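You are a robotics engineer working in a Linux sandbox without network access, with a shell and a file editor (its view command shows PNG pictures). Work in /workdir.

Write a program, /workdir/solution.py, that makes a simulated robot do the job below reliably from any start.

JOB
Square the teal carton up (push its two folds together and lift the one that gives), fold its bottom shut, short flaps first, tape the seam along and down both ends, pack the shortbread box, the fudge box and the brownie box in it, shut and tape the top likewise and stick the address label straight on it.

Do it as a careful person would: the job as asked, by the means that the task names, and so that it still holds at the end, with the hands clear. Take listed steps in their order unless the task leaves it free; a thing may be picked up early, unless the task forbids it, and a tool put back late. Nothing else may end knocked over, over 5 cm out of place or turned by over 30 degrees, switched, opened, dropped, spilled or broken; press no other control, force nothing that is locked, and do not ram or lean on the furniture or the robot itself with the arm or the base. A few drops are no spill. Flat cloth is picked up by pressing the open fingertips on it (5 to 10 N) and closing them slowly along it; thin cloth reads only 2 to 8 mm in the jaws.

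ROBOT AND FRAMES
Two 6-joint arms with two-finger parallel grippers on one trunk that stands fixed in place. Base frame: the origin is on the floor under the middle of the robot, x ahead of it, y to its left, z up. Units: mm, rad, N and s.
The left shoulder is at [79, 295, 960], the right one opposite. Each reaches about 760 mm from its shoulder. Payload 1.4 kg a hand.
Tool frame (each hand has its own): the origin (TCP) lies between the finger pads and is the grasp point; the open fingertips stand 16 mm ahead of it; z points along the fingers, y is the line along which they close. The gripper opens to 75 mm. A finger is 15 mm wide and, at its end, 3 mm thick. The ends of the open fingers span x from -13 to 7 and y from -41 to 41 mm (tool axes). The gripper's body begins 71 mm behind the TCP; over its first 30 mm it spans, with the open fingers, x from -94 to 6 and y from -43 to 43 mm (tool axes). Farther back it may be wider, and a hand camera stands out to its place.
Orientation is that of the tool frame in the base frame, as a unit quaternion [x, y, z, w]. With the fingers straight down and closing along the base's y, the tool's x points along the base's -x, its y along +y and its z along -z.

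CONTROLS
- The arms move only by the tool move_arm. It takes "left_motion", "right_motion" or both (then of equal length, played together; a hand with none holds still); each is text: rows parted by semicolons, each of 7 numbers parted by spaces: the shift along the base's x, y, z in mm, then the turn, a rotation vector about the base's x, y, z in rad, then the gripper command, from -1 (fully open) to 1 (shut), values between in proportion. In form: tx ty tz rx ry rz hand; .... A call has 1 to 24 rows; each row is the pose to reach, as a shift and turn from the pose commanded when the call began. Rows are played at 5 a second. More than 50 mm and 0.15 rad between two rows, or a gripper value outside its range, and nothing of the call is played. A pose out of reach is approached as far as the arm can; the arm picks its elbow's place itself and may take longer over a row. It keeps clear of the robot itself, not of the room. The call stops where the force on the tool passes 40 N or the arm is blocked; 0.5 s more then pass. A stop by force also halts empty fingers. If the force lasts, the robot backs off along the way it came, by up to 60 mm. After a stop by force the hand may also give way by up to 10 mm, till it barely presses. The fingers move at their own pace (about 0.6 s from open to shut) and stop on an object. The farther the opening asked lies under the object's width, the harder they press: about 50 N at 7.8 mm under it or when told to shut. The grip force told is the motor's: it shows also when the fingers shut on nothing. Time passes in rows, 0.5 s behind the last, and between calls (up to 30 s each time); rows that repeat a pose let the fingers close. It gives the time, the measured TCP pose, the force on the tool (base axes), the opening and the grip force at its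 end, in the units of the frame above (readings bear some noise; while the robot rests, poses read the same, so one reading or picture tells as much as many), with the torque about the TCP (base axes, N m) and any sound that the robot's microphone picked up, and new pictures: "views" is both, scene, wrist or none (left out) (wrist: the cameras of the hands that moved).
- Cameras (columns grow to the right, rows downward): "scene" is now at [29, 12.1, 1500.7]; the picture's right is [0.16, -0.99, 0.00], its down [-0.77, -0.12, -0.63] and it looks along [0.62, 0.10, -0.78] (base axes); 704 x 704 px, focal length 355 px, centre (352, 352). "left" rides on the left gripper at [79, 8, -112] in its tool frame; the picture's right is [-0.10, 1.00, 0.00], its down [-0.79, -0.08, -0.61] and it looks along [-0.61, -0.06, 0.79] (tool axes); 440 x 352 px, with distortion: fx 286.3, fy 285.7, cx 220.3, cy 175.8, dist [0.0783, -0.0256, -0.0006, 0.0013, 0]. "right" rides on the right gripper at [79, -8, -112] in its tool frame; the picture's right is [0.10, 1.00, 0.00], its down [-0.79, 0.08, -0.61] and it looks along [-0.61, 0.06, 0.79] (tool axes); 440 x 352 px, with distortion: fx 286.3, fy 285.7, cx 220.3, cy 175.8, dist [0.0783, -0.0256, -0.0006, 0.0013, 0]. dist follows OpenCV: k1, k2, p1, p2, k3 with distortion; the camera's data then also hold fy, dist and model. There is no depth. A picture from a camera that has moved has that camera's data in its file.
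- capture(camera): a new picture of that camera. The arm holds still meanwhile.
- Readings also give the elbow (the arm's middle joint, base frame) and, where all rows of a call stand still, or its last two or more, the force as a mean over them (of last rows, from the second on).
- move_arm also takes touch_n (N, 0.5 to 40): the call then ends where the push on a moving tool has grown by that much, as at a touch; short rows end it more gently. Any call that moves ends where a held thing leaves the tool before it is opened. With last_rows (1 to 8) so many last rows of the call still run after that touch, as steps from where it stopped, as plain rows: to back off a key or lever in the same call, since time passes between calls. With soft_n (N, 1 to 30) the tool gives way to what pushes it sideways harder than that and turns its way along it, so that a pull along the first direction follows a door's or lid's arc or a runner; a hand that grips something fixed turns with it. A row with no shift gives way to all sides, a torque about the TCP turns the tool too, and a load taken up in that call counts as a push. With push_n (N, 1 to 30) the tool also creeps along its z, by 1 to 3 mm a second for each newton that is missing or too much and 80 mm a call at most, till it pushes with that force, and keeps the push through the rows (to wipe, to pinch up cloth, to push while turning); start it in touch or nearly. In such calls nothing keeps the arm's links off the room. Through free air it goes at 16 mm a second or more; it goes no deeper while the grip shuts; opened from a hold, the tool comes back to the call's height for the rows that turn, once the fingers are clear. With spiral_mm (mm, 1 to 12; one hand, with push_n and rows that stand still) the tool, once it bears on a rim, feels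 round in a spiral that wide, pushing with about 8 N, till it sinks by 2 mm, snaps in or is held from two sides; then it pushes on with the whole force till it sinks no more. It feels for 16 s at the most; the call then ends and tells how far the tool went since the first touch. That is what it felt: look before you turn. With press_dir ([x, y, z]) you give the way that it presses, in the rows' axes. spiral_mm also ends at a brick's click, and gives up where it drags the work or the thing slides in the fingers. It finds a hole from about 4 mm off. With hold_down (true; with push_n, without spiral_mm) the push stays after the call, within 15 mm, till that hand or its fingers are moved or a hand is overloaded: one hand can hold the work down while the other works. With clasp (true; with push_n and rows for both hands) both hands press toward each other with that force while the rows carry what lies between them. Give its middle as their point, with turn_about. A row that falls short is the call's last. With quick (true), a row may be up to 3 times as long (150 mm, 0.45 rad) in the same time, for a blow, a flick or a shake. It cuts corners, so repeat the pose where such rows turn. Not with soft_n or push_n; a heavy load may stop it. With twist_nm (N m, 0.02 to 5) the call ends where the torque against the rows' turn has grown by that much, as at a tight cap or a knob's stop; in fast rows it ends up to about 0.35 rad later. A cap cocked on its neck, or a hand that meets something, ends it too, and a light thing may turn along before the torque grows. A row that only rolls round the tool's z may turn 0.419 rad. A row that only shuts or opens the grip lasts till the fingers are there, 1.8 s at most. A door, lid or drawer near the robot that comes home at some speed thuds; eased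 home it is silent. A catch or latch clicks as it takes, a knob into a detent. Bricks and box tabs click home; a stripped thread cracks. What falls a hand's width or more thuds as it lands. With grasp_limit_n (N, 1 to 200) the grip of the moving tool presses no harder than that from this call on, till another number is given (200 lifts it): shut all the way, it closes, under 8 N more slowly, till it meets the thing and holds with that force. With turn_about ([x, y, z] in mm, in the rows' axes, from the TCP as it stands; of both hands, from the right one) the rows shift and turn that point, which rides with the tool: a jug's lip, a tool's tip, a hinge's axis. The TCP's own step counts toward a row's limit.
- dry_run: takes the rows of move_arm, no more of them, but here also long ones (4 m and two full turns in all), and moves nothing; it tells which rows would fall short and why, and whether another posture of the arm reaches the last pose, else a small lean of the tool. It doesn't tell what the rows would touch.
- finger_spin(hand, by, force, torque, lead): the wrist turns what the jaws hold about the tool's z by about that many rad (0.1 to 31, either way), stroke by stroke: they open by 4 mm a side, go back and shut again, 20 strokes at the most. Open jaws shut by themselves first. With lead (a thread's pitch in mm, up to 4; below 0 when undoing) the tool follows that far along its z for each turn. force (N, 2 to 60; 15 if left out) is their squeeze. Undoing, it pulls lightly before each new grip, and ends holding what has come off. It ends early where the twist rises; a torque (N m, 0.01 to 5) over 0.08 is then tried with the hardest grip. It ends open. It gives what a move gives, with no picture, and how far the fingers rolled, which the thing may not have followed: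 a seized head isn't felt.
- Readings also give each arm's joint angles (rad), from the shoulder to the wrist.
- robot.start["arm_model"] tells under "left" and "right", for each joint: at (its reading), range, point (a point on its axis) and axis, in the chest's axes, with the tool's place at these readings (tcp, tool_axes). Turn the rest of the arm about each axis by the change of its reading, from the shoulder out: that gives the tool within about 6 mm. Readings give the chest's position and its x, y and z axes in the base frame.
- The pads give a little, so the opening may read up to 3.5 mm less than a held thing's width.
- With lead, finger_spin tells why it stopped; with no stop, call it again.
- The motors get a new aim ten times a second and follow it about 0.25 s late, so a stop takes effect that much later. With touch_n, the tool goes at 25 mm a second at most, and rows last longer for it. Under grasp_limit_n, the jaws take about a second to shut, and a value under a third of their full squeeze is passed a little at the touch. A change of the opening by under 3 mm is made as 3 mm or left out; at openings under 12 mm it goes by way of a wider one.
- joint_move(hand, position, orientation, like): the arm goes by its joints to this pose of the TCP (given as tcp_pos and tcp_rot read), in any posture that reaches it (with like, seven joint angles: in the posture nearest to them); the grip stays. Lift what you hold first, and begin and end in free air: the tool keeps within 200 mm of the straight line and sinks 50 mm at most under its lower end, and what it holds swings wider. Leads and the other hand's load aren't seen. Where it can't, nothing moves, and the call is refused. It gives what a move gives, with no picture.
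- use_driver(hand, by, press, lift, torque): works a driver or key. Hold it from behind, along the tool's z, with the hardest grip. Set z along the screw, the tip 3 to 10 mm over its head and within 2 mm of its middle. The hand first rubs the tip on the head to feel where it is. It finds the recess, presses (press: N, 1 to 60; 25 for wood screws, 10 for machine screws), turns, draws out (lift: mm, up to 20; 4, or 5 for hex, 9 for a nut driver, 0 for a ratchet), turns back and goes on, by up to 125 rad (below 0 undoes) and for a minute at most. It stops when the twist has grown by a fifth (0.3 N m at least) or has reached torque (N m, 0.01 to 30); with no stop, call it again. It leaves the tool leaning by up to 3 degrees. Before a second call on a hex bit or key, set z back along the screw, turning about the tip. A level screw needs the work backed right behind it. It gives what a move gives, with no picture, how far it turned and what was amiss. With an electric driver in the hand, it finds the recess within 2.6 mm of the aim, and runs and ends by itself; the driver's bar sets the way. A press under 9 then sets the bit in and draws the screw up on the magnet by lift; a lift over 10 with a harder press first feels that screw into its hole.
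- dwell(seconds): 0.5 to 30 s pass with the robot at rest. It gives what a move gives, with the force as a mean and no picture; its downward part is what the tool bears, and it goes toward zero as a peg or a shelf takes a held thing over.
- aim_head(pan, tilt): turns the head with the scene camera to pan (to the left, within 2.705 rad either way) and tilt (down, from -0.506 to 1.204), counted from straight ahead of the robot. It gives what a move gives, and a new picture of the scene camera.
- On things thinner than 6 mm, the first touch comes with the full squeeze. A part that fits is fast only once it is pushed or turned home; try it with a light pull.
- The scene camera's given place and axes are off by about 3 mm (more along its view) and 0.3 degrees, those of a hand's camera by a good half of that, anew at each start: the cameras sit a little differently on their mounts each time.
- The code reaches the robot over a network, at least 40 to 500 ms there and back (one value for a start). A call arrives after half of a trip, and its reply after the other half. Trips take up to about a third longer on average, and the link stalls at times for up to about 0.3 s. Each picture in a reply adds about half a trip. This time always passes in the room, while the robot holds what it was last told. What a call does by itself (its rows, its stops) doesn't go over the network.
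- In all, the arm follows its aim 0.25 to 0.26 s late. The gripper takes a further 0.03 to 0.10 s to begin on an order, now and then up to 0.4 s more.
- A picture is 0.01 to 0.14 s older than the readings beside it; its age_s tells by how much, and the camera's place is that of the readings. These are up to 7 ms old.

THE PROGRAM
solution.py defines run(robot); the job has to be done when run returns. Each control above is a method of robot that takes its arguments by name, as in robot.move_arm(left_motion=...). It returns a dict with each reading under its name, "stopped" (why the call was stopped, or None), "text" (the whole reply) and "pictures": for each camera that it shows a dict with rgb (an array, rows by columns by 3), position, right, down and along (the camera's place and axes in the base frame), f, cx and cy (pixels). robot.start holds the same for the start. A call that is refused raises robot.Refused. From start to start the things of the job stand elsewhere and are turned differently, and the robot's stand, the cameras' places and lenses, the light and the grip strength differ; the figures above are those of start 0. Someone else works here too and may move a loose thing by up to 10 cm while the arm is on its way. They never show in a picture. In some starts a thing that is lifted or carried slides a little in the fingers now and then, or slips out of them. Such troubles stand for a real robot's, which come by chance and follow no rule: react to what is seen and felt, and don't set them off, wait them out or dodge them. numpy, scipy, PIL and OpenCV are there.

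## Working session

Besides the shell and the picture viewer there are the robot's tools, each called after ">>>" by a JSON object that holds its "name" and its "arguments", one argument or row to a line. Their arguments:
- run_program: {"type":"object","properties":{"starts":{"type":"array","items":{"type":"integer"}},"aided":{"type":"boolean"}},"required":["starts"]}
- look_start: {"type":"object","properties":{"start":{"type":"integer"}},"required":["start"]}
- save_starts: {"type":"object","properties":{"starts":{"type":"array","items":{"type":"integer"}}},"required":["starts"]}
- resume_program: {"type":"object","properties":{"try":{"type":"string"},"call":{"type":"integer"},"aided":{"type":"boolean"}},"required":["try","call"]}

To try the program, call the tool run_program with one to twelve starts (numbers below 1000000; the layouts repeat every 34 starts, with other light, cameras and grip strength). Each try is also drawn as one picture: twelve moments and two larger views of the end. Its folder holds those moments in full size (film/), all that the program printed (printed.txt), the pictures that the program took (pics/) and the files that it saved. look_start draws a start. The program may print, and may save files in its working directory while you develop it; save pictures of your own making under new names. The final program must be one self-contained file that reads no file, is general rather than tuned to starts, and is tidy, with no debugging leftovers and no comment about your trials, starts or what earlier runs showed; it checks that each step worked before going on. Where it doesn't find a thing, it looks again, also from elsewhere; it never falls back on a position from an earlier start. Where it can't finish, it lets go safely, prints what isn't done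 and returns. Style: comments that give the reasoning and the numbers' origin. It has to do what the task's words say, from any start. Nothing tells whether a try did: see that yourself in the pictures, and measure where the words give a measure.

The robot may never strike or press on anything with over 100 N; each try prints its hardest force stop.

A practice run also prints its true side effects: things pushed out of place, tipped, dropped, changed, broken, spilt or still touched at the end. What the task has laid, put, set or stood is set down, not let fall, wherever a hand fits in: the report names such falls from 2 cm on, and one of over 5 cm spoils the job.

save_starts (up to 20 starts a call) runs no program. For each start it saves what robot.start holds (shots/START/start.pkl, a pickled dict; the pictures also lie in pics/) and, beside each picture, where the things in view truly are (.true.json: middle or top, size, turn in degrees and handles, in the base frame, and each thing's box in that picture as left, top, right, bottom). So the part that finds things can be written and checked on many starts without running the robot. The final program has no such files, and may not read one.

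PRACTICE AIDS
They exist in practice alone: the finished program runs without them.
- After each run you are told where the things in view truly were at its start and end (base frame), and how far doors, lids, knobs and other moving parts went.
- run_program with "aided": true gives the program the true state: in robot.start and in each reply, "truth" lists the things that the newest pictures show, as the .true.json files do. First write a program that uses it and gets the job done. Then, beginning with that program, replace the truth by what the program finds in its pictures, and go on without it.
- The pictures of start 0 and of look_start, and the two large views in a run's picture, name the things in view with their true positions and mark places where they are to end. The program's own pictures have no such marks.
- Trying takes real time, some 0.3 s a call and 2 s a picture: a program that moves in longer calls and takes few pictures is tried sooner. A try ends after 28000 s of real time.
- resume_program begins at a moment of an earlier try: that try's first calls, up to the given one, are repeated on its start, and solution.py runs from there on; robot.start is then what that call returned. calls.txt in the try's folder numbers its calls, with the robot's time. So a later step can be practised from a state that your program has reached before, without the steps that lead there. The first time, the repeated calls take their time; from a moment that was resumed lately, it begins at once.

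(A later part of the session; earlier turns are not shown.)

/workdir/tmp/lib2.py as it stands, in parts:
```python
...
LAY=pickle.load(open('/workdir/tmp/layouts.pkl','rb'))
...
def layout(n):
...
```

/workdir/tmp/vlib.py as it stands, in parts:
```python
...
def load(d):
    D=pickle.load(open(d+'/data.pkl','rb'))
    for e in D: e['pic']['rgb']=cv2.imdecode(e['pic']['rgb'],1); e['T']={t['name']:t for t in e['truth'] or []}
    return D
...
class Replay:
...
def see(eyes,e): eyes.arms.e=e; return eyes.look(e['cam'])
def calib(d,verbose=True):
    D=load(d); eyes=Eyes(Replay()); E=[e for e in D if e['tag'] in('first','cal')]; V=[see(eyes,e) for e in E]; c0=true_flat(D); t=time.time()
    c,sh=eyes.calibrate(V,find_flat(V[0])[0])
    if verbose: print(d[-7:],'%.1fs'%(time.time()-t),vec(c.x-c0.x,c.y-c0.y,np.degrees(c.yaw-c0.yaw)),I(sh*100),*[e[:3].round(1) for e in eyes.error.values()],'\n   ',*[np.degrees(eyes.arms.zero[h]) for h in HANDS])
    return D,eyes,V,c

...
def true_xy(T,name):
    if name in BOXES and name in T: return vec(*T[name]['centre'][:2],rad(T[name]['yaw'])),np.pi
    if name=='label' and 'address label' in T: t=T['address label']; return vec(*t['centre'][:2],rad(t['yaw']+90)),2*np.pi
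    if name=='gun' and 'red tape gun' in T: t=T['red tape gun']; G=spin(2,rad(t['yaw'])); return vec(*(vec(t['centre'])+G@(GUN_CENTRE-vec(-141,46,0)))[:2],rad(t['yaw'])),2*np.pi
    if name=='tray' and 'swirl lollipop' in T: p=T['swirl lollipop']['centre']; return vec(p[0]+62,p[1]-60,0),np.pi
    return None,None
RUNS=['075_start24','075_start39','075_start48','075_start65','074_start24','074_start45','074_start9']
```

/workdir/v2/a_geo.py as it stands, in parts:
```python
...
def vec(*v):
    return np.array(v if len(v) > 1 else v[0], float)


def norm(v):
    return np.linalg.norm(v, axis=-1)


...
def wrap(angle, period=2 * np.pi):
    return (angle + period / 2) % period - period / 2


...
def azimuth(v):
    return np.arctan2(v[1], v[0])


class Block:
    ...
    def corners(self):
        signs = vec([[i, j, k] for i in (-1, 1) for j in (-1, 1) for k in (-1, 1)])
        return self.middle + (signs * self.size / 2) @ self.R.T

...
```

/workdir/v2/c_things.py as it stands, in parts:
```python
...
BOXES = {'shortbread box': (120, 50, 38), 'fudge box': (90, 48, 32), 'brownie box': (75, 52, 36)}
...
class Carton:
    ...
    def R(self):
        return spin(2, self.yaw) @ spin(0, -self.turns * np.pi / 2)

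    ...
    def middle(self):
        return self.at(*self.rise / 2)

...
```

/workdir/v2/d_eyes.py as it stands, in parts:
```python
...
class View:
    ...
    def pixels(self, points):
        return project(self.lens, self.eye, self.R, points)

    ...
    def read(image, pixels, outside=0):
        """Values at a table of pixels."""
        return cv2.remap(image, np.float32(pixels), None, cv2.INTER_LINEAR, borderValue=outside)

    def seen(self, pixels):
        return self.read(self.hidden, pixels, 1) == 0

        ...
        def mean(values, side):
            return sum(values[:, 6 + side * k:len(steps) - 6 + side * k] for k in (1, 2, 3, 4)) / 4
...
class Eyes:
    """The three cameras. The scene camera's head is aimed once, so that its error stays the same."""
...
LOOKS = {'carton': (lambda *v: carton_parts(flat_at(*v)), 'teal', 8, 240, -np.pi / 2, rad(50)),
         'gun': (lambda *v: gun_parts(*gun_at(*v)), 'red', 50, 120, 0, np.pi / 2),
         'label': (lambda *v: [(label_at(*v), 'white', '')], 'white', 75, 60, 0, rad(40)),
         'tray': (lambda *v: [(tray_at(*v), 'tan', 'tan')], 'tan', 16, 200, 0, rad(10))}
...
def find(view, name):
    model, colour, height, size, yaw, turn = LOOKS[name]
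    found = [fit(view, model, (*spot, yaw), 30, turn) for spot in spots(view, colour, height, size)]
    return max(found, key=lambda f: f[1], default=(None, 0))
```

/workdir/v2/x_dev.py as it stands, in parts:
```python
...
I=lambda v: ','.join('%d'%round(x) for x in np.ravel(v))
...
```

```bash
cd /workdir; sed -i 's/return vec(p\[0\]+62,p\[1\]-60,0),np.pi/return vec(p[0]+62,p[1],0),np.pi/' tmp/vlib.py; cat >> tmp/vlib.py <<'E'
def dataset(d):
    import os
    D=load('runs/'+d); eyes=Eyes(Replay()); f='/workdir/tmp/cal_%s.pkl'%d
    if not os.path.exists(f):
        D,eyes,V,c=calib('runs/'+d,0); pickle.dump((eyes.error,eyes.arms.zero),open(f,'wb'))
    eyes.error,eyes.arms.zero=pickle.load(open(f,'rb'))
    T={}
    for e in D[::-1]: T.update(e['T'])
    out=[]
    for e in D: T={**T,**e['T']}; out.append((e,see(eyes,e),T))
    return out
E
cat > tmp/v3.py <<'E'
exec(open('/workdir/tmp/vlib.py').read())
import sys
names=sys.argv[1:] or list(LOOKS)
V=[(d[2]+d[-2:]+'/%d'%i,v,T) for d in RUNS for i,(e,v,T) in enumerate(dataset(d)) if e['cam']!='scene']
for name in names:
    name={'s':'shortbread box','f':'fudge box','b':'brownie box'}.get(name,name)
    if name=='carton': continue
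    t=time.time(); errs=[]; bad=[]; sh=[]; miss=[]
    for n,v,T in V:
        x0,per=true_xy(T,name)
        if x0 is None: continue
        x,s=find(v,name); P=np.vstack([b.corners() for b,*_ in LOOKS[name][0](*x0)]); vis=v.seen(v.pixels(P)[None]).mean()
        e=vec(99,99,99) if x is None else vec(*(x-x0)[:2],np.degrees(wrap(x[2]-x0[2],per)))
        if norm(e[:2])>18 or abs(e[2])>6:
            if s>0.45: bad.append((-s,'%s:%s s%d v%d'%(n,I(e),100*s,100*vis)))
            if vis>0.7: miss.append('%s:%s s%d'%(n,I(e),100*s))
        elif vis>0.7: errs.append(e); sh.append(s)
    print(name,'%.2fs'%((time.time()-t)/len(V)),len(errs),np.mean(errs,0),np.std(errs,0),I(100*np.sort(sh)[:8]),'\n   FALSE',len(bad),' '.join(b for _,b in sorted(bad)[:8]),'\n   MISS',len(miss),' '.join(miss[:8]))
E
python3 tmp/v3.py
```

```text
Still running in the background as job /tmp/bash_jobs.1000/98eb44ae1712 (pid 9458).
numpy/_core/fromnumeric.py:3860: RuntimeWarning: Mean of empty slice.
  return _methods._mean(a, axis=axis, dtype=dtype,
numpy/_core/_methods.py:144: RuntimeWarning: invalid value encountered in scalar divide
  ret = ret.dtype.type(ret / rcount)
numpy/_core/_methods.py:222: RuntimeWarning: Degrees of freedom <= 0 for slice
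  ret = _var(a, axis=axis, dtype=dtype, out=out, ddof=ddof,
numpy/_core/_methods.py:180: RuntimeWarning: invalid value encountered in divide
  arrmean = um.true_divide(arrmean, div, out=arrmean,
numpy/_core/_methods.py:214: RuntimeWarning: invalid value encountered in scalar divide
  ret = ret.dtype.type(ret / rcount)
```

```bash
cd /tmp/bash_jobs.1000/98eb44ae1712; cat rc 2>/dev/null; cat stdout; ps aux | grep v3.py | head -3
```

```text
0
gun 3.07s 21 [ 2.12 -7.7   0.69] [3.77 5.43 2.25] 47,51,58,59,62,64,65,66 
   FALSE 6 524/19:33,-23,82 s75 v48 4t9/15:-6,-6,-24 s73 v90 524/6:1,-19,-1 s72 v100 548/23:-2,15,-35 s71 v92 565/19:-122,1050,73 s58 v0 539/5:28,-22,89 s54 v94 
   MISS 8 524/6:1,-19,-1 s72 539/4:38,10,58 s17 539/5:28,-22,89 s54 548/23:-2,15,-35 s71 565/3:19,-16,59 s39 565/9:-3,31,-71 s42 4t9/4:-18,29,7 s38 4t9/15:-6,-6,-24 s73
label 0.36s 8 [-0.61 -3.93  0.26] [7.16 5.66 1.78] 49,61,86,86,88,91,93,97 
   FALSE 32 548/17:-21,-2,3 s100 v100 565/6:-217,-465,-20 s85 v0 548/7:-227,-507,0 s76 v0 565/17:-274,-508,-21 s73 v0 565/16:-289,-553,-21 s67 v0 539/11:-201,21,46 s62 v0 565/15:-218,-288,-22 s62 v0 4t9/11:-1,-266,-3 s61 v0 
   MISS 1 548/17:-21,-2,3 s100
tray 0.25s 0 nan nan  
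   FALSE 9 424/6:-2,-68,-1 s100 v12 524/10:0,-70,-1 s100 v0 445/9:-174,-265,-16 s91 v0 4t9/4:-146,-1031,6 s83 v0 424/5:-354,-606,-1 s70 v0 539/10:-196,-195,26 s66 v0 424/7:126,-69,0 s64 v0 524/11:133,-69,-1 s62 v0 
   MISS 0 
shortbread box 0.42s 8 [-6.38 -1.01 -0.46] [5.7  4.51 1.14] 56,59,79,79,86,90,92,100 
   FALSE 2 548/19:-14,16,1 s100 v50 445/9:41,-22,0 s55 v25 
   MISS 0 
fudge box 0.20s 10 [-7.18 -0.58 -0.08] [5.23 3.41 0.76] 55,61,61,66,71,78,90,94 
   FALSE 17 539/18:-34,-25,85 s94 v50 539/16:-36,-25,89 s91 v37 445/5:-29,-544,30 s73 v0 539/9:12,-26,86 s71 v25 524/13:-37,-50,-85 s66 v50 524/21:11,-42,86 s66 v37 539/2:12,-24,89 s62 v50 524/6:-95,-750,29 s60 v0 
   MISS 1 565/10:13,-23,90 s52
brownie box 0.14s 28 [-5.72 -6.25 -0.64] [5.28 7.62 1.66] 40,44,48,52,55,55,57,64 
   FALSE 4 565/9:-4,-10,-16 s53 v25 539/14:-52,-8,-4 s50 v50 424/10:-8,-11,-10 s46 v50 445/8:11,-6,-89 s46 v87 
   MISS 2 539/22:-18,-19,89 s44 445/8:11,-6,-89 s46
agent     9592  0.0  0.0   4320  2592 ?        S    00:45   0:00 grep v3.py
```

```bash
cd /workdir; cat v2/e_steps.py
```

```text
# ------------------------------------------------------------ squaring up

def flap_hand(c, dip, skew, side):
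    """The right hand pointing along the back wall's bottom flap when that is raised by dip.

    Its camera is on the right, unless the carton is turned so far left that the wrist can't roll there.
    """
    along = c.R @ vec(0, np.cos(dip), -np.sin(dip))
    return axes(along * np.cos(skew) - c.R[:, 0] * np.sin(skew), x=c.R[:, 0] * side)


def lower_finger(p, R, width, force=ZERO):
    """The key that puts the tip of the lower finger at p."""
    return Key(p + R[:, 1] * np.sign(R[2, 1]) * width / 2, R, width, force)


PRY_X = -75.0  # along the back wall's flap, from its middle: here the front wall's flap lies flat beneath it, 5 mm lower
GRIP_X, GRIP_REACH = -10.0, 25.0


def crease(c, x=GRIP_X):
    return c.at(*(c.rise + (x, -RIM['long'], CARD / 2)))


def raised(c, dip):
    """Unit vectors out along the back wall's bottom flap, and off its outer face."""
    return c.R @ vec(0, -np.cos(dip), np.sin(dip)), c.R @ vec(0, np.sin(dip), np.cos(dip))


def flap_edge(c, angle, x=PRY_X):
    out, off = raised(c, angle)
    return crease(c, x) + FLAP * out - CARD / 2 * off


def flap_key(c, dip, skew, side, x=GRIP_X, reach=GRIP_REACH, width=0.0):
    return Key(crease(c, x) + reach * raised(c, dip)[0], flap_hand(c, dip, skew, side), width)


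def pick_flap_keys(c, v, side):
    """The left hand holds the flat carton down; the right wedges the upper flap's edge up, bends it and takes it."""
    turn, dip, lift, skew, x, y = v
    z = heading(turn, dip)
    hold = Key(c.at(x, y, CARD), axes(z, y=cross(Z, z)), 75)
    R = flap_hand(c, lift, 0, side)
    right = [lower_finger(flap_edge(c, 0) + 12 * c.R[:, 1] + 60 * Z, R, PRY_WIDTH)]
    for angle, over in ((0, 6), (rad(27), 20)):
        right.append(lower_finger(flap_edge(c, angle) + over * R[:, 2], R, PRY_WIDTH, 6 * raised(c, lift)[1]))
    right += [flap_key(c, angle, 0, side, PRY_X, 55).but(torque=-LONG_NM * c.R[:, 0]) for angle in (lift, rad(60))]
    right += [flap_key(c, lift, 0, side, PRY_X, 55, 40), flap_key(c, lift, skew, side, reach=50, width=40), flap_key(c, lift, skew, side, width=16)]
    return {'left': [hold.but(60 * Z)] + [hold.but(force=-HOLD_N * Z - 2 * c.R[:, 1])] * 7, 'right': right}


HOLD_N = 16.0
PRY_WIDTH = 36.0
LONG_NM = 0.4


def swing_stages(c, v):
    """The carton as the left fold is pushed toward the right one and that rises."""
    return [c.but(x=c.x + shift[0], y=c.y + shift[1], shear=shear) for shear in rad(np.arange(4, 105, 10))
            for shift in [c.R @ vec(v[5], v[6], 0) * np.clip(shear / rad(80) - 0.3, 0, 1)]]


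def swing_keys(c, v, side):
    turn, dip0, dip1, lift, skew = v[:5]
    left, right = [], []
    for now in swing_stages(c, v):
        wall = c.R @ now.rise / SHORT
        push = (5 - 1.1 * now.shear) * cross(c.R[:, 1], wall)
        z = heading(turn, dip0 + (dip1 - dip0) * min(1, now.shear / rad(80)))
        left.append(Key(now.at(-LONG / 2, -20, 0) + 28 * wall - 5 * unit(push), axes(z, x=cross(z, Z)), 0, push))
        key = flap_key(now, lift, skew, side)
        right.append(key.but(force=-push, torque=cross(left[-1].p - key.p, -push) / 1000))
    return {'left': left, 'right': right}


def overbend_stages(c):
    return [c.but(shear=s) for s in np.linspace(c.shear, rad(135), 4)]


def overbend_keys(c, lift, skew, side):
    keys = []
    for now in overbend_stages(c):
        key, force = flap_key(now, lift, skew, side), -5 * Z - c.R[:, 0] * (now.shear < rad(125))
        keys.append(key.but(force=force, torque=cross(now.at(-70, -RIM['long'], 0) - key.p, force) / 1000))
    return keys


def with_flap(c, dip):
    return c.but(flaps={**c.flaps, (BOTTOM, 'back'): -dip})


def plan_square(c, things):
    side = 1 if inverse('right', crease(c), flap_hand(c, rad(55), 0, 1))[1] > 0.15 else -1
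    pick, m1 = best(lambda v: np.r_[rate(pick_flap_keys(c, v, side), things, table=False), 45 - v[5] / 3, 25 + v[4] / 4, 90 - 85 * v[2]],
                    [*rad([-65, 70, 45, 0]), 20, 10], [*rad([-110, 55, 35, -30]), -30, -20], [*rad([-20, 85, 55, 30]), 80, 45])

    def margins(v):
        v[4] = pick[3]
        stages = swing_stages(c, v)
        keys = {h: k[::2] for h, k in swing_keys(c, v, side).items()}
        bent = overbend_stages(stages[-1])
        walls = np.vstack([s.panels()[name].corners() for s in bent[1::2] for name in ('left', (TOP, 'left'), (BOTTOM, 'left'))])
        return np.r_[rate(keys, things, lambda i: [stages[2 * i].panels()[n] for n in ('left', (BOTTOM, 'left'), (BOTTOM, 'front'))], 35),
                     rate({'right': overbend_keys(stages[-1], *v[3:5], side)[1::2]}, things),
                     min(b.distance(walls).min() for b in things), v[5] - 25, 50 - abs(v[6]) / 2]
    swing, m2 = best(margins, [*rad([-70, 70, 42, 35, 0]), 70, 0], [*rad([-100, 45, 30, 25, -35]), 0, 0], [*rad([-35, 85, 70, 50, 35]), 100, 40])
    return pick, swing, side, m1, m2


# ------------------------------------------------------------- standing up

def hanging(c, key):
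    """Corners of a carton held by its flap, in the tool's axes."""
    return (np.vstack([b.corners() for b in c.blocks()]) - key.p) @ key.R


def stand_keys(c, key, to, dip, skew, side):
    """Half a turn of the wrist swings the carton from lying to hanging by its flap, with that end up."""
    flap = with_flap(to, 0.7 * dip).panels()[BOTTOM, 'back']
    along = -flap.R[:, 1]
    R = axes(along * np.cos(skew) - to.R[:, 0] * np.sin(skew), x=to.R[:, 0] * side)
    end = Key(flap.at(0, GRIP_REACH - FLAP / 2, 0) + GRIP_X * to.R[:, 0], R)
    corners = np.vstack([hanging(with_flap(c, dip), key), hanging(with_flap(c, dip - rad(25)), key)])
    q0, q1 = solve('right', [key, end])[0]
    keys = [key.but(25 * Z)]
    for part in np.linspace(0, 1, 9):
        R = forward('right', q0 + (q1 - q0) * part)[1]
        p = key.p + (end.p - key.p) * part
        p[2] = TABLE + 20 - (corners @ R[2]).min()
        keys.append(Key(p, R, 0, Z))
    return keys + [end.but(force=-2 * Z)], corners


# ------------------------------------------------------------ turning over

CLASP = 6.0  # N; the carton weighs 1 N, and still swivels freely between two fingertips at this force
PIVOT = RIM['short'] - 12  # from the middle of a short wall toward the top: 23 mm past the centre of gravity


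def clasp_key(c, hand, pivot, v):
    """A corner of the shut fingertips on the short wall on the hand's own side."""
    turn, dip, roll = v[:3] if hand == 'left' else v[3:]
    inward = SIDE[hand] * c.R[:, 0]
    z = heading(azimuth(inward) + turn, dip)
    R = axes(z, y=cross(Z, z)) @ spin(2, roll)
    return Key(pivot - (LONG / 2 + CARD) * inward + R @ (np.clip(inward @ R * 3, -1, 1) * (7, 3, 0)), R, 0, CLASP * inward)


def upend_keys(c, to, aside, v):
    """Lifted between two fingertips near its open rim, the carton swings round by its own weight.

    The pivot lies a little aside of the middle, so that it starts to swing, and in a known direction.
    """
    start, end = [now.middle + now.R @ vec(0, PIVOT, aside) for now in (c, to)]
    over = vec(*(start + end)[:2] / 2, TABLE + 145)
    paths = {}
    for hand in HANDS:
        keys = [clasp_key(now, hand, p, v) for now, p in ((c, start), (c, over), (to, end))]
        first, last = [[k.but(-gap * unit(k.force), force=ZERO) for gap in (25, 0)] for k in keys[::2]]
        paths[hand] = first + [keys[0], keys[1].but(weight=0.5), keys[2]] + last[::-1]
    return paths


def plan_upend(c, to, aside, things, rounds=150):
    # The ends of the carton sweep discs about the pivot, which the hands keep off.
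    def margins(_, v):
        keys = {h: [k[i] for i in (0, 2, 3, 4, 6)] for h, k in upend_keys(c, to, aside, v).items()}
        middles = (keys['left'][i].p / 2 + keys['right'][i].p / 2 for i in range(5))
        swept = [[Block(m, spin(2, c.yaw), (LONG + 2 * CARD, 260, 260))] for m in middles]
        slant = [abs(k[1].R[:, :2].T @ unit(k[1].force)).min() for k in keys.values()]
        return np.r_[rate(keys, things, swept.__getitem__, 30), 150 * min(slant)]
    firsts = [[0.3, 0.55, 0, -1.0, 0.65, roll] for roll in (0.4, 1.0, 1.6)]
    _, v, margin = best_of(margins, [(None, first, [-0.7, 0.4, -1.8, -1.4, 0.4, -1.8], [0.7, 1.0, 1.8, 0.3, 1.2, 1.8]) for first in firsts], rounds)
    return upend_keys(c, to, aside, v), margin, v


# ---------------------------------------------------------------- folding

def upper_end(c):
    return BOTTOM if c.turns == 1 else TOP


def long_walls(c):
    """Of a standing carton, the wall toward the robot and the one away from it."""
    return ('front', 'back') if c.turns == 1 else ('back', 'front')


def folded(c, walls, angle):
    return c.but(flaps={**c.flaps, **{(upper_end(c), wall): angle for wall in walls}})


def on_flap(c, wall, angle, reach, aside):
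    """A point on the outer face of an upper flap that is folded by angle, and the face's normal."""
    flap = folded(c, [wall], angle).panels()[upper_end(c), wall]
    across = c.R[:, 0] if wall in ('front', 'back') else cross(Z, c.R[:, 0])
    return flap.at(0, reach - FLAP / 2, CARD / 2) + aside * across, flap.R[:, 2]




def grip_key(c, name, angle, reach, aside, skew, side):
    """The fingers on both faces of a flap that is folded by angle, pointing at its crease."""
    flap = c.but(flaps={**c.flaps, name: angle}).panels()[name]
    across, along = flap.R[:, 0], flap.R[:, 1]
    R = axes(across * np.sin(skew) - along * np.cos(skew), x=across * side)
    return Key(flap.at(aside, reach - FLAP / 2, 0), R)


def bend_keys(c, wall, v, side):
    """A flap is bent by turning the hand that grips it: that puts no sideways force on the light carton."""
    aside, skew, end = v
    name, short = (upper_end(c), wall), wall in HANDS
    keys = [grip_key(c, name, angle, 52, aside, skew, side) for angle in np.linspace(c.flaps[name], end, 6)]
    hinge = unit(cross(*[c.but(flaps={**c.flaps, name: a}).panels()[name].R[:, 1] for a in (0, 1)]))
    rest = grip_key(c, name, 0.58 * end, 52, aside, skew, side)
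    # Enough weight is put on the wall below for the crease's torque not to tip the carton.
    down, wall_top = -(2.5 if short else 5) * Z, c.panels()[wall].middle
    torque = (SHORT_NM if short else LONG_NM) * hinge
    return ([keys[0].but(-55 * keys[0].R[:, 2], width=40), keys[0].but(width=40), keys[0]]
            + [k.but(force=down, torque=torque + (not short) * cross(wall_top - k.p, down) / 1000) for k in keys[1:]]
            + [rest, rest.but(width=30), rest.but(-55 * rest.R[:, 2], width=30)])


def plan_bend(c, wall, things, rounds=80):
    others = [b for name, b in c.panels().items() if name != (upper_end(c), wall)]
    if wall in HANDS:
        ranges = [([-30 * skew, skew, rad(48)], [-30, -0.9, rad(42)], [30, 0.9, rad(60)]) for skew in (-0.6, 0, 0.6)]
    else:  # a long flap is taken by a corner, so that the hand stays beyond the carton's end
        ranges = [([81 * s, -skew * s, rad(76)], [81 * s, min(-0.7 * s, -1.6 * s), rad(73)], [81 * s, max(-0.7 * s, -1.6 * s), rad(77)])
                  for s in (1, -1) for skew in (0.9, 1.4)]

    def margins(way, v):
        keys = bend_keys(c, wall, v, way[1])
        return np.r_[rate({way[0]: [keys[i] for i in (0, 1, 5, 7)]}, things, lambda i: others, 30), (v[2] - rad(25)) * 80]
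    (hand, side), v, margin = best_of(margins, [((h, s), *r) for h in HANDS for s in (1, -1) for r in ranges], rounds)
    return hand, bend_keys(c, wall, v, side), margin, v


SHORT_NM = 0.25
LEVER = 55.0
OVERBENT = rad(142)  # a flap springs back to 0.6 of the angle at which it was held


def short_key(c, hand, angle, push, v, lever=LEVER):
    """A fingertip on the short flap on the hand's own side."""
    turn0, turn1, dip0, dip1, roll, aside = v[:6] if hand == 'left' else v[6:]
    inward, part = SIDE[hand] * c.R[:, 0], np.clip((angle - rad(30)) / (OVERBENT - rad(30)), 0, 1)
    p, normal = on_flap(c, hand, angle, lever, aside)
    z = heading(azimuth(inward) + SIDE[hand] * (turn0 + (turn1 - turn0) * part), dip0 + (dip1 - dip0) * part)
    R = axes(z, x=-inward) @ spin(2, SIDE[hand] * roll)
    # The flap trails the aim, and a push that leans toward the crease would slide the tip there.
    return Key(p + R @ (np.clip(normal @ R * 3, -1, 1) * (7, 3, 0)), R, 0, -push * on_flap(c, hand, angle - rad(18), lever, aside)[1])


def short_state(c, hand, tip):
    """How far a short flap is folded if this fingertip lies on it, and how far from the crease that is."""
    inward = SIDE[hand] * c.R[:, 0]
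    offset = tip - c.middle + (LONG + CARD) / 2 * inward - RIM['short'] * Z
    return np.arctan2(offset @ inward, offset[2]) + 5 / LEVER, np.hypot(offset @ inward, offset[2])


def plan_short(c, things, rounds=300):
    """Both short flaps are pushed in at once, so that the light carton stays where it is."""
    fixed = [b for name, b in c.panels().items() if name in HANDS or name in ((upper_end(c), 'front'), (upper_end(c), 'back'))]

    def margins(_, v):
        keys = {h: [short_key(c, h, a, SHORT_NM * 1000 / LEVER, v) for a in (rad(30), rad(70), rad(105), OVERBENT)] for h in HANDS}
        return rate(keys, things, lambda i: fixed, 15)
    low, high = [-0.5, -0.5, rad(35), rad(62), -0.5, -48] * 2, [1.2, 1.5, rad(70), rad(88), 1.7, 10] * 2
    firsts = [[0.3, 0.3, rad(48), rad(68), roll, -25 * roll] * 2 for roll in (0, 0.7, 1.4)]
    return best_of(margins, [(None, first, low, high) for first in firsts], rounds)[1:]


def drag_keys(c, to, wall, v, side):
    """A standing carton is drawn to another place by one of its upper flaps."""
    name = upper_end(c), wall
    stages = [c.but(yaw=c.yaw + (to.yaw - c.yaw) * part).moved_to(c.middle + (to.middle - c.middle) * part) for part in np.linspace(0, 1, 5)]
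    keys = [grip_key(now, name, c.flaps[name], 40, *v, side) for now in stages]
    first, last = keys[0].but(width=40), keys[-1].but(width=30)
    return [first.but(-65 * first.R[:, 2]), first, keys[0]] + [k.but(5 * Z) for k in keys] + [keys[-1], last, last.but(-65 * last.R[:, 2])], stages


def plan_drag(c, to, things, rounds=40):
    def margins(way, v):
        hand, wall, side = way
        keys, stages = drag_keys(c, to, wall, v, side)
        others = [[b for name, b in now.panels().items() if name != (upper_end(c), wall)] for now in stages[::4]]
        return rate({hand: [keys[i] for i in (0, 1, -2, -1)]}, things, lambda i: others[i // 2], 30)
    ways = [(h, w, s) for h in HANDS for w in WALLS for s in (1, -1) if abs(c.flaps[upper_end(c), w]) < rad(50)]
    (hand, wall, side), v, margin = best_of(margins, [(way, [0, 0], [-25, -0.7], [25, 0.7]) for way in ways], rounds)
    return hand, drag_keys(c, to, wall, v, side)[0], margin, v
```

```bash
cd /workdir; sed -n 1,59p v2/y1.py; cat v2/r1.py v2/r6.py v2/r7.py
```

```text
DOWNWARD=axes(-Z,y=Y)
def park(arms,blocks,hs=HANDS):
    travel(arms,blocks,**{h:Key(vec(330,SIDE[h]*400,990),spin(1,-0.4)@DOWNWARD,75) for h in hs})
def square(arms,c,things,station,bend=138):
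    pick,swing,side,m1,m2=plan_square(c,things); print('square',I(np.degrees(pick[:4])),I(pick[4:]),I(m1),I(m2),I(np.degrees(swing[:5])),I(swing[5:]))
    K=pick_flap_keys(c,pick,side)
    travel(arms,things+c.blocks(),**{h:k[0] for h,k in K.items()})
    hold=K['left'][1]; R=K['right'][0].R; ahead=c.R[:,1]; edge=flap_edge(c,0); lift=pick[2]
    low=lambda p,F=ZERO: lower_finger(p,R,PRY_WIDTH,F); tip=lambda: arms.pose('right')[0]-(low(ZERO).p)
    top=edge+12*ahead+CARD*Z
    arms.move(step=20,left=hold.but(10*Z,force=ZERO),right=low(top+12*Z)); arms.move(step=6,left=hold,right=[low(top),low(top-3*Z,-1.5*Z)])
    dz=(tip()-top)[2]; print('dz %.1f'%dz,end=' '); start=edge-12*ahead; start[2]=TABLE+3.5+dz
    arms.move(step=10,right=[low(top+(dz+8)*Z),low(start+16*Z),low(start)]); miss=(tip()-start)[2]; show(arms,'hover',['right'])
    arms.move(step=5,right=low(start+20*ahead-miss*Z)); show(arms,'touch',['right']); p=tip(); print(I(p-edge))
    shift=((p-edge)@ahead)*ahead+dz*Z; normal=raised(c,lift)[1]
    arms.move(step=5,right=[low(p,2*ahead),low(p+3*Z,2.5*ahead+1*Z)])
    angles=rad(np.arange(0,60,0.5)); reach=vec([flap_edge(c,a)@normal for a in angles])
    for i in range(10):
        p=tip()-shift; a=np.interp(p@normal,reach,angles); N=arms.push('right')@normal
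        print('[%.0f %.0f %.1f]'%(np.degrees(a),(p-flap_edge(c,a))@R[:,2],N),end=' ')
        if a>rad(27): break
        arms.move(right=[low(shift+flap_edge(c,a)+(6+26*a)*R[:,2],max(N+2,3.5)*normal)]*2)
    report(arms,'pried'); shift=shift-2*Z; Q=[k.but(shift) for k in K['right']]; k=arms.goal['right']
    arms.move(step=6,right=[lower_finger(shift+flap_edge(c,a)+20*R[:,2],R,w,5*normal) for w in (PRY_WIDTH,18,4)]+[Q[3]]*4,options=dict(grasp_limit_n=45)); print(arms.opening('right'),end=' '); report(arms,'edge grip')
    if not 1<arms.opening('right')<6.5: raise Trouble('no flap')
    arms.move(step=10,right=Q[4]); report(arms,'bent'); arms.wait(3)
    arms.move(step=12,right=[Q[5].but(width=0),Q[5].but(width=0),Q[5],Q[5]]); report(arms,'let go')
    arms.move(step=12,right=Q[6:]+[Q[7].but(width=0)]*5); print(arms.opening('right'),end=' '); report(arms,'grip')
    if not 1<arms.opening('right')<6.5: raise Trouble('no flap')
    mark(arms,'grip',c=c,things=things,swing=swing,side=side)
    return swing_up(arms,c,things,station,swing,side)
def swing_up(arms,c,things,station,swing,side):
    S=swing_keys(c,swing,side); hold=arms.goal['left'].but(force=ZERO); first=S['left'][0].but(force=ZERO)
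    arms.move(left=[hold,hold.but(40*Z)],right=S['right'][0].but(force=ZERO,torque=ZERO),step=12)
    arms.move(left=[first.but(40*Z),first.but(10*Z)]); arms.move(left=[first,first.but(force=-4*Z)],step=8); report(arms,'set')
    arms.move(step=10,**{h:k[:6] for h,k in S.items()}); report(arms,'half')
    arms.move(step=10,**{h:k[6:] for h,k in S.items()}); report(arms,'up')
    now=swing_stages(c,swing)[-1]; B=overbend_keys(now,*swing[3:5],side); left=arms.goal['left'].but(force=ZERO)
    arms.move(right=B[0],left=left,step=10); arms.move(left=[left.but(-45*left.R[:,2]+10*Z),left.but(-130*left.R[:,2]+60*Z)]); report(arms,'alone')
    travel(arms,things+now.blocks(),left=Key(vec(330,400,990),spin(1,-0.4)@DOWNWARD,0))
    arms.move(right=B[1:],step=10); report(arms,'bent'); arms.wait(8)
    back=now; mid=back.but(shear=rad(90))
    hold=lambda s,dip:flap_key(s,dip,swing[4],side)
    arms.move(right=[hold(mid,swing[3])],step=10); T=report(arms,'square')
    mark(arms,'held',c=mid,things=things,swing=swing,side=side)
    return stand(arms,mid,things,station,swing,side)
def stand(arms,c,things,station,swing,side):
    to=c.but(turns=1,yaw=station[2]+np.pi).moved_to(vec(station)); key=flap_key(c,swing[3],swing[4],side)
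    keys,corners=stand_keys(c,key,to,swing[3],swing[4],side); print(I(100*solve('right',keys)[2]),I([k.p[2] for k in keys]))
    arms.move(right=keys[:-1],step=25); report(arms,'over')
    arms.move(right=keys[-1],step=8); report(arms,'down')
    k=arms.goal['right'].but(force=ZERO); arms.move(right=[k,k.but(width=30),k.but(width=50),k.but(-90*k.R[:,2],width=50)],step=15)
    return to.but(yaw=station[2]).moved_to(vec(station))
def roll(arms,c,to,things):
    K,m,v=plan_roll(c,to,things); print('roll',I(m),I(np.degrees(v[:6])),I(v[6:]))
    travel(arms,things+c.blocks(),**{h:k[0] for h,k in K.items()})
    arms.move(step=8,**{h:k[1:3] for h,k in K.items()}); report(arms,'clasp')
    arms.move(step=15,**{h:k[3:7] for h,k in K.items()}); report(arms,'mid')
    arms.move(step=15,**{h:k[7:9] for h,k in K.items()}); arms.move(step=6,**{h:k[9:10] for h,k in K.items()}); report(arms,'down')
def main(arms,ctx):
    robot=arms.robot; T=truth(robot.start); c=true_carton(T,Carton(0,0,-1.57))
    park(arms,[]); T=report(arms); B=true_things(T); things=list(B.values())
    c=square(arms,c,things,(470,-110,rad(-75))); park(arms,things+c.blocks()); T=report(arms,'stood'); print({k:v for k,v in T.items() if k=='teal carton'})
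    mark(arms,'stood',c=c,B=B)
def main(arms,ctx):
    things=ctx['things']; c=ctx['c']
    for w in HANDS: c=bend(arms,c,w,things)
    mark(arms,'bent',c=c,things=things)
    fold_short(arms,c,things); park(arms,things+c.blocks()); T=report(arms,'short'); c=true_carton(T,folded(c,HANDS,1.57)); tell(c)
    if min(c.flaps[upper_end(c),w] for w in HANDS)<1.4: return
    for w in long_walls(c)[::-1]: c=bend(arms,c,w,things)
    tell(c); mark(arms,'long',c=c,things=things); T=report(arms)
    B=true_things(T); things=[b for n,b in B.items() if n not in('roll','handle','nose')]
    roller,G=pivot_gun(arms,*true_gun(T),rad(60),things+c.blocks()); park(arms,things+c.blocks(),['right'])
    c=get_ready(arms,c,things); mark(arms,'gun',c=c,things=things,roller=roller,G=G)
    c=tape(arms,c,things); put_gun(arms,roller,G,things+c.blocks()); report(arms,'gun down'); mark(arms,'taped',c=c,things=things)
def main(arms,ctx):
    B=ctx['B']; c=true_carton(report(arms),ctx['c']); things=others(B); print(list(B))
    for w in HANDS: c=bend(arms,c,w,things)
    mark(arms,'bent',c=c,B=B)
    fold_short(arms,c,things); park(arms,things+c.blocks()); T=report(arms,'short'); c=true_carton(T,folded(c,HANDS,1.57)); tell(c)
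    if min(c.flaps[upper_end(c),w] for w in HANDS)<1.3: return
    for w in long_walls(c)[::-1]: c=bend(arms,c,w,things)
    tell(c); mark(arms,'long',c=c,B=B); T=report(arms)
    things=others(B,'roll','handle','nose'); roller,G=true_gun(T)
    c=get_ready(arms,c,things); mark(arms,'gun',c=c,B=B,roller=roller,G=G)
    c=tape(arms,c,things); put_gun(arms,roller,G,things+c.blocks()); T=report(arms,'gun down')
    pivot_gun(arms,*true_gun(T),rad(-60),things+c.blocks()); park(arms,things+c.blocks()); report(arms); mark(arms,'taped',c=c,B=B)
```

```bash
cd /workdir; cat v2/y2.py; sed -n 38,110p v2/g_pack.py
```

```text
def get_ready(arms,c,things):
    get_gun(arms,c,things); gshow(arms,c,'lifted')
    travel(arms,things+c.blocks(),held={'right':gun_held()},right=tape_key(c,-175,rad(80),0,50))
    K=[seam_key(c,60,rad(50),0,rad(a)) for a in (40,52,64,76,90)]
    travel(arms,things+c.blocks(),left=K[0].but(40*Z,force=ZERO)); arms.move(left=K[0].but(force=ZERO),step=10)
    arms.move(left=K,step=8); c=true_carton(report(arms,'90'),c); tell(c)
    gshow(arms,c,'ready'); arms.robot.capture(camera='left')
    return c
class Tp:
    def __init__(s,arms,c): s.arms=arms; s.c=c; s.off=np.zeros(3); s.F=axes(Z,x=-c.R[:,0])
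    def at(s): return (gun_now(s.arms)[0]-lid(s.c))@s.F
    def go(s,x,z,p,fx=0,fz=0,fix='y',step=8):
        t=vec(x,0,z); a=t+s.off; s.arms.move(right=gkey(s.c,a[0],a[2],p,fx,fz,a[1]),step=step); e=s.at()-t
        s.off-=0.6*e*[k in fix for k in 'xyz']
        print('%d/%d/%d/%g/%g: %s [%s]'%(x,z,p,fx,fz,I(s.at()),heard(s.arms)),end=' | ')
def tape(arms,c,things,last=146,mk=''):
    t=Tp(arms,c); W=120.5
    t.go(-W-15,-50,85,fix='xyz'); t.go(-W-6,-50,85,fix='xyz'); t.go(-W,-50,85,3.5,fix='yz'); dx=t.at()[0]+W
    t.go(-W+dx,-25,85,3.5,fix='yz'); t.go(-W+dx,-2,85,3.5)
    t.go(-W+dx-1,-2,85); t.go(-W+dx,18,85,fix='xy'); t.go(-W+dx+16,18,87,fix='xy'); t.go(-W+dx+16,12,87,0,-2.5,fix='xy'); t.go(-W+dx+16,12,87,0,-5,fix='xy')
    dz=t.at()[2]-12; t.go(-75,12,95,0,-5,fix='xy'); t.go(-45,12,105,0,-5,fix='xy')
    k=arms.goal['left'].but(force=ZERO); arms.move(left=[k,k.but(30*Z)],step=8)
    k,m,v=plan_steady(c,things,rad(last)); print('steady',I(m),v); free=k.but(force=ZERO)
    travel(arms,things+folded(c,WALLS,1.57).blocks(),left=free.but(25*Z)); arms.move(left=[free,k],step=6); report(arms,'steady')
    for x,p in ((0,118),(45,132),(85,last),(W-18+dx,last)): t.go(x,12,p,0,-5,fix='xy')
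    dz=t.at()[2]-12; t.go(W-18+dx,15+dz,last,fix='xy'); t.go(W+4+dx,15+dz,last,fix='xyz'); t.go(W+4+dx,-3+dz,last,fix='xyz'); t.go(W+dx,-3+dz,last,-2.5,fix='yz'); dx=t.at()[0]-W; t.go(W+dx,-3+dz,last,-4,fix='yz')
    t.go(W+dx,-25+dz,last,-4); t.go(W+dx,-48+dz,last,-4)
    for p in (138,130,122,114,106):
        t.go(W+dx,-48+dz,p,-4)
        if 'snap' in heard(arms): break
    t.go(W+dx+10,-48,p+8); t.go(W+40,-48,p+8); t.go(W+40,60,110,step=15); t.go(-200,70,80,step=25); report(arms,'end')
    arms.move(left=[free,free.but(30*Z)]); park(arms,things+folded(c,WALLS,1.57).blocks(),['left'])
    return true_carton(report(arms,'taped'),c)
def put_gun(arms,roller,G,things):
    k=gun_key(roller,G); travel(arms,things,held={'right':gun_held()},right=k.but(80*Z)); arms.move(right=[k.but(10*Z),k,k.but(weight=0)],step=10); show(arms,'put',['right'])
    free=k.but(width=48,weight=0); arms.move(right=[free,free,free,free.but(90*Z)],step=20); park(arms,things,['right'])
def fold_short(arms,c,things):
    v,m=plan_short(c,things); print('short',I(m),v)
    travel(arms,things+c.blocks(),**{h:short_key(c,h,0,0,v) for h in HANDS})
    push={h:SHORT_NM*1000/LEVER for h in HANDS}; aim={h:rad(42) for h in HANDS}; lever={h:LEVER for h in HANDS}
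    arms.move(step=10,**{h:[short_key(c,h,rad(24),0,v),short_key(c,h,aim[h],0.8*push[h],v)] for h in HANDS})
    for i in range(20):
        S={h:short_state(c,h,arms.pose(h)[0]) for h in HANDS}; now={h:S[h][0] for h in HANDS}; mean=sum(now.values())/2
        T=truth(arms.robot.capture(camera='scene')) if i%2==0 else {}
        print(' '.join('%d/%d/%.1f'%(np.degrees(S[h][0]),S[h][1],push[h]) for h in HANDS),[int(t['now']) for n,t in T.items() if n.endswith('flap') and ('left' in n or 'right' in n) and t['now']>9],end=' | ')
        if min(now.values())>OVERBENT-rad(5): break
        if mean<rad(60): now={h:mean for h in HANDS}
        for h in HANDS:
            push[h]=np.clip(push[h]+4*(aim[h]-now[h])*(i>0),2,9); aim[h]=min(now[h]+rad(13),OVERBENT); lever[h]=np.clip(lever[h]+0.5*(LEVER-S[h][1]),42,75)
        arms.move(step=10,**{h:short_key(c,h,aim[h],push[h],v,lever[h]) for h in HANDS})
    arms.wait(8); report(arms,'dwelt')
    arms.move(step=20,**{h:[short_key(c,h,rad(a),0,v) for a in (125,100,70)]+[short_key(c,h,rad(70),0,v).but(70*Z)] for h in HANDS}); report(arms,'off')
def turn(arms,c,yaw,things):
    K,m,v=plan_turn(c,yaw,things); print('turn',I(m),v)
    travel(arms,things+c.blocks(),**{h:k[0] for h,k in K.items()}); arms.move(step=15,**{h:k[1] for h,k in K.items()})
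    arms.move(step=8,**{h:k[2:8] for h,k in K.items()}); arms.move(**{h:k[8] for h,k in K.items()})
    to=c.but(yaw=yaw).moved_to(c.middle); park(arms,things+to.blocks()); c=true_carton(report(arms,'turned'),to); tell(c); return c
def others(B,*names): return [b for n,b in B.items() if n not in names]
def grab(arms,hand,grip,box,things):
    travel(arms,things+[box],**{hand:grip.but(45*Z)}); arms.settle(hand); arms.move(step=10,**{hand:grip}); arms.move(**{hand:[grip.but(width=0)]*6},options=dict(grasp_limit_n=15))
    print('grab %.1f'%arms.opening(hand),end=' '); arms.move(step=12,**{hand:grip.but(40*Z,width=0,weight=1.0,centre=ZERO)}); show(arms,'lifted',[hand])
def relay(arms,c,B,name,edge,keep):
    box=B[name]; things=others(B,name)+c.blocks(); w,hand,way,v,spot=plan_relay(box,name,things,edge,keep)
    print('relay',name,hand,way,v,I(spot.middle),'%d %d'%(np.degrees(azimuth(spot.R[:,0])),w))
    grab(arms,hand,pick_key(box,way,*v),box,things); put=box_key(spot,way,*v[:2]).but(weight=1.0)
    travel(arms,things,held={hand:box_held(spot,put)},**{hand:put.but(50*Z)}); arms.move(step=8,**{hand:[put,put.but(weight=0,force=-1*Z)]}); show(arms,'put',[hand])
    k=put.but(weight=0,width=75); arms.move(**{hand:[k]*4+[k.but(60*Z)]},step=15); park(arms,things+[spot],[hand]); t=report(arms).get(name); print(t and (I(t['centre']),t['yaw']))
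    B[name]=spot; B.update({n:b for n,b in true_things(truth(arms.reading)).items() if n in B and type(arms.robot.r).__name__!='Fake'})
def pack_box(arms,c,B,name,ends):
    box=B[name]; things=others(B,name); (take,end),v,m=plan_pack(c,box,name,ends,things); print('pack',name,take,end,v,I(m))
    if m.min()<8: return None
    K=[k.but(weight=1.0) for k in pack_keys(c,name,end,*v)]; grip=pack_grip(box,name,take,*v)
    grab(arms,'right',grip,box,things+c.blocks()); travel(arms,things+c.blocks(),held={'right':box_held(box,grip)},right=K[0]); arms.settle('right')
    for k in K[1:]: arms.move(step=10,right=k); show(arms,'',['right'])
    arms.robot.capture(camera='right'); w=box.size[1]+7
    arms.move(step=12,right=[K[-1].but(weight=0,width=w)]*4); arms.move(step=12,right=[k.but(weight=0,width=w) for k in K[-2::-1]]); park(arms,things+c.blocks(),['right'])
    T=report(arms,'packed'); del B[name]
    for n in BOXES:
        if n in T and n not in B: print('  ',n,I((vec(T[n]['centre'])-c.middle)@spin(2,c.yaw)),T[n]['yaw'],T[n].get('tilt'))
    return end
def upend(arms,c,to,things,aside):
    K,m,v=plan_upend(c,to,aside,things); print('upend',I(m),I(np.degrees(v)))
    travel(arms,things+c.blocks(),**{h:k[0] for h,k in K.items()}); arms.settle(*HANDS)
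    arms.move(step=8,**{h:k[1:3] for h,k in K.items()}); report(arms,'clasp')
    arms.move(step=5,**{h:k[3] for h,k in K.items()})
    for i in range(5):
        T=truth(arms.note(arms.robot.capture(camera='scene'))); print([(n[12:],I(t['centre']),t.get('tilt')) for n,t in T.items() if n in('teal carton','teal carton back wall')],heard(arms)); arms.wait(0.7)
    arms.move(step=5,**{h:k[4] for h,k in K.items()}); print(heard(arms)); report(arms,'down')
    arms.move(step=8,**{h:k[5:] for h,k in K.items()}); print(heard(arms))
    park(arms,things+to.blocks()); c=true_carton(report(arms,'upended'),to); tell(c); return c
    lengthwise, across = [((c.middle - place.middle) @ a) * a for a in (length, width)]
    entry = from_vector(rad(16) * length) @ spin(2, c.yaw) @ place.R.T @ key.R  # the wrist can't point straight down so high
    return [key.but(178 * Z + 0.4 * lengthwise + 0.7 * across, R=entry), key.but(120 * Z + 0.1 * lengthwise + 0.6 * across),
            key.but(85 * Z + 0.5 * across), key.but(50 * Z), key]


def pack_grip(box, name, way, out, pitch, width=75.0):
    return box_key(box, way, out - SLOTS[name][0], pitch, width, GRIP_DEPTH)


def plan_pack(c, box, name, ends, things):
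    def margins(way, v):
        grip = pack_grip(box, name, way[0], *v)
        return np.r_[rate({'right': [grip, grip.but(45 * Z)]}, things + c.blocks()),
                     rate({'right': pack_keys(c, name, way[1], *v)[::2]}, things), 40 - abs(v[0] - 40)]
    return best_of(margins, [((take, end), [40, 0.27], [36, 0.22], [50, 0.36]) for take in (1, -1) for end in ends], 25)


def pick_key(box, way, along, pitch, skew, lean):
    """A far box is taken askew; it turns into the jaws as they shut."""
    key = box_key(box, way, along, pitch, 75)
    return key.but(R=spin(2, skew) @ from_vector(lean * box.R[:, 0]) @ key.R)


def plan_pick(hand, box, things):
    """The best grip on a box, as nearly square as reach allows."""
    def margins(way, v):
        grip = pick_key(box, way, *v)
        return np.r_[rate({hand: [grip, grip.but(35 * Z)]}, things, spare=60), 45 - 15 * abs(v[1]), 45 - 2 * abs(v[0] - 12 * v[1])]
    for skew, lean in ((0, 0), (0.2, 0), (0.38, 0.08)):
        choices = [(way, [12 * pitch, pitch, s, t], [-18, -0.87, -skew, -lean], [18, 0.7, skew, lean])
                   for way in (1, -1) for pitch in (-0.8, -0.3, 0.3, 0.7) for s in {-skew, skew} for t in {-lean, lean}]
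        plan = best_of(margins, choices, 40, 2)
        if plan[2].min() > 15:
            break
    return plan


def plan_spot(box, name, hand, grip, things, edge, keep_clear):
    """Where to put a box down, if possible so that the right hand can take it from there for packing."""
    spots = [Block((x, y, box.middle[2]), spin(2, yaw), box.size) for x in np.arange(edge + 40, 600, 25)
             for y in range(-480, 330, 25) for yaw in rad(np.arange(0, 360, 20))]
    outline = vec([[spot.at(x, y, 0) for x in np.linspace(-0.5, 0.5, 4) * box.size[0] for y in (-26, 26)] for spot in spots])
    room = np.min([b.distance(outline).min(1) - 8 for b in things + keep_clear] + [outline[..., 0].min(1) - edge + 20], 0)
    spots, room = [s for s, r in zip(spots, room) if r > 0], room[room > 0]
    puts = [box_key(spot, *grip, 75) for spot in spots]
    takes = [[pack_grip(spot, name, way, 40, 0.25) for spot in spots] for way in (1, -1)]

    def reach(hand, keys):
        return 100 * np.minimum(solve(hand, keys)[2], solve(hand, [k.but(45 * Z) for k in keys])[2])

    def worth(put, take):
        return np.minimum(put, 25) + 5 * np.minimum(put - 8, 0) + np.clip(take, -60, 25)

    def closely(i):
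        put = rate({hand: [puts[i], puts[i].but(45 * Z)]}, things, spare=60).min()
        take = max(rate({'right': [keys[i], keys[i].but(45 * Z)]}, things).min() for keys in takes)
        return worth(min(room[i], put), take)
    rough = worth(np.minimum(room, reach(hand, puts)), np.maximum(*[reach('right', keys) for keys in takes])) + 0.02 * np.minimum(room, 80)
    i = max(np.argsort(-rough)[:80], key=closely)
    return spots[i], closely(i)


def plan_relay(box, name, things, edge, keep_clear=()):
    """Hand, grip and new place for a box; None if neither hand gets hold of it."""
    plans = []
    for hand in HANDS:
        way, v, margin = plan_pick(hand, box, things)
        if margin.min() > 0:
            spot, worth = plan_spot(box, name, hand, (way, *v[:2]), things, edge, list(keep_clear))
            plans.append((worth + 2 * min(margin.min(), 20), hand, way, v, spot))
    return max(plans, key=lambda plan: plan[0], default=None)
```

```bash
cd /workdir; cat > tmp/v1.py <<'E'
exec(open('/workdir/tmp/vlib.py').read())
seen=set()
for d in RUNS:
    D=load('runs/'+d); T={}
    for e in D: T.update(e['T'])
    for n,t in T.items():
        if n not in seen and not n.startswith('teal carton') and n not in BOXES and t.get('centre',[0,999])[1]<300: seen.add(n); print(d[-2:],n,t.get('centre'),t.get('size'),t.get('yaw'),t.get('tilt'),'edge',T['swirl lollipop']['centre'][0]+62-220)
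for n in range(34):
    T=LAY[n]; p=T['swirl lollipop']['centre']; C,B=layout(n); e=p[0]+62-220; yn=p[1]-463
    print(n,'e%d y%d'%(e,yn),'C',I([C.x,C.y,np.degrees(C.yaw)]),*[k[0]+' '+I([*B[k].middle[:2],np.degrees(azimuth(B[k].R[:,0]))]) for k in BOXES],'L',I([*T['address label']['centre'][:2],T['address label']['yaw']+90]))
E
python3 tmp/v1.py; grep -h -o "[a-z ]*leaflet[^|]*" runs/0[0-4]*/printed.txt | head -3
```

```text
24 address label [593.0, 195.0, 815.0] [56.0, 90.0, 0.0] -90.0 0 edge 290.0
24 label feeder [631.0, 195.0, 777.0] [120.0, 118.0, 75.0] -90.0 0 edge 290.0
24 red tape gun [504.0, -428.0, 769.0] [307.0, 125.0, 58.0] 5.0 0 edge 290.0
24 carton leaflet [789.0, -80.0, 873.0] [420.0, 193.0, 265.0] -90.0 0 edge 290.0
39 red-dotted tree biscuit [605.0, 192.0, 779.0] [60.0, 6.0, 66.0] 0.0 0 edge 340.0
39 peppermint stick [451.0, 258.0, 772.0] [12.0, 12.0, 110.0] 0.0 90 edge 340.0
39 biscuit holder [560.0, 258.0, 755.0] [190.0, 260.0, 31.0] -90.0 0 edge 340.0
39 green-dotted tree biscuit [605.0, 236.0, 783.0] [60.0, 6.0, 75.0] 0.0 0 edge 340.0
0 e340 y5 C 486,-29,-80 s 407,251,3 f 555,188,-115 b 649,81,11 L 687,233,-25
1 e290 y-155 C 386,-149,-85 s 458,19,18 f 426,113,-13 b 663,-52,94 L 589,118,-4
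2 e240 y-55 C 438,-74,-92 s 376,121,-147 f 376,223,2 b 611,-57,-75 L 516,233,1
3 e190 y-205 C 375,-205,-90 s 281,-4,100 f 406,-51,-8 b 560,-170,-90 L 493,45,0
4 e240 y-55 C 371,-35,-87 s 317,213,-123 f 477,236,49 b 599,20,-90 L 566,211,1
5 e340 y-145 C 470,-224,-59 s 450,98,26 f 550,-24,-90 b 689,-85,-82 L 649,80,-20
6 e290 y-155 C 475,-155,-90 s 370,70,-90 f 468,151,145 b 660,-120,-90 L 593,95,0
7 e290 y-145 C 475,-205,-90 s 359,-9,-54 f 494,42,144 b 660,-170,-90 L 593,45,0
8 e340 y-155 C 525,-155,-90 s 404,90,107 f 537,12,176 b 710,-120,-90 L 643,95,0
9 e190 y-105 C 375,-105,-90 s 317,45,176 f 397,161,-13 b 560,-70,-90 L 493,145,0
10 e290 y-155 C 508,-172,-104 s 348,77,86 f 449,125,-93 b 470,0,3 L 556,82,3
11 e190 y-55 C 329,-72,-82 s 334,248,162 f 319,116,-28 b 558,38,-93 L 509,215,9
12 e340 y-205 C 494,-224,-87 s 413,-24,-91 f 439,113,-4 b 703,-229,-94 L 539,20,-12
13 e190 y-205 C 375,-205,-90 s 329,86,-27 f 404,-41,-17 b 560,-170,-90 L 493,45,0
14 e240 y-155 C 425,-155,-90 s 320,70,-90 f 416,29,28 b 610,-120,-90 L 543,95,0
15 e340 y-155 C 463,-170,-79 s 422,90,128 f 561,21,-10 b 705,-151,-94 L 660,118,-14
16 e240 y-155 C 437,-159,-90 s 311,18,13 f 439,23,52 b 595,-134,-91 L 528,56,3
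17 e240 y-105 C 376,-120,-58 s 300,181,-85 f 431,108,-120 b 596,-51,-93 L 530,109,-9
18 e240 y-105 C 425,-144,-101 s 299,112,-127 f 456,143,155 b 604,-12,-90 L 557,159,10
19 e290 y-55 C 475,-55,-90 s 363,206,59 f 488,117,-115 b 660,-20,-90 L 593,195,0
20 e190 y-105 C 350,-118,-96 s 348,76,-161 f 281,189,-161 b 550,-100,-84 L 505,171,-4
21 e190 y-105 C 368,-125,-70 s 260,80,-46 f 449,171,82 b 555,-104,-97 L 530,170,-1
22 e240 y-155 C 370,-179,-54 s 319,118,136 f 460,30,75 b 599,-75,-97 L 541,118,9
23 e340 y-145 C 522,-224,-97 s 411,-19,-103 f 563,2,142 b 699,-109,-78 L 661,76,7
24 e290 y-55 C 475,-55,-90 s 335,226,105 f 483,241,157 b 641,-105,-86 L 593,195,0
25 e240 y-155 C 425,-155,-90 s 320,70,-90 f 420,112,123 b 610,-120,-90 L 543,95,0
26 e240 y-5 C 401,-10,-103 s 308,197,95 f 407,189,-73 b 602,-61,-80 L 560,266,1
27 e290 y-155 C 475,-155,-90 s 363,25,12 f 488,35,-55 b 660,-120,-90 L 593,95,0
28 e240 y-105 C 345,-118,-88 s 317,170,78 f 417,128,70 b 604,-102,-88 L 517,82,6
29 e190 y-105 C 346,-96,-104 s 260,183,149 f 408,109,-113 b 555,-64,-84 L 496,172,-8
30 e340 y-55 C 482,-13,-62 s 411,218,-173 f 574,225,-106 b 702,16,-84 L 670,211,6
31 e290 y-205 C 427,-240,-89 s 373,58,49 f 514,53,-96 b 650,-241,85 L 614,56,20
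32 e290 y-95 C 494,-131,-85 s 371,93,-93 f 468,123,121 b 645,-66,-83 L 587,122,4
33 e190 y-5 C 398,-3,-84 s 249,246,-123 f 397,188,-162 b 557,11,-85 L 488,247,1
```

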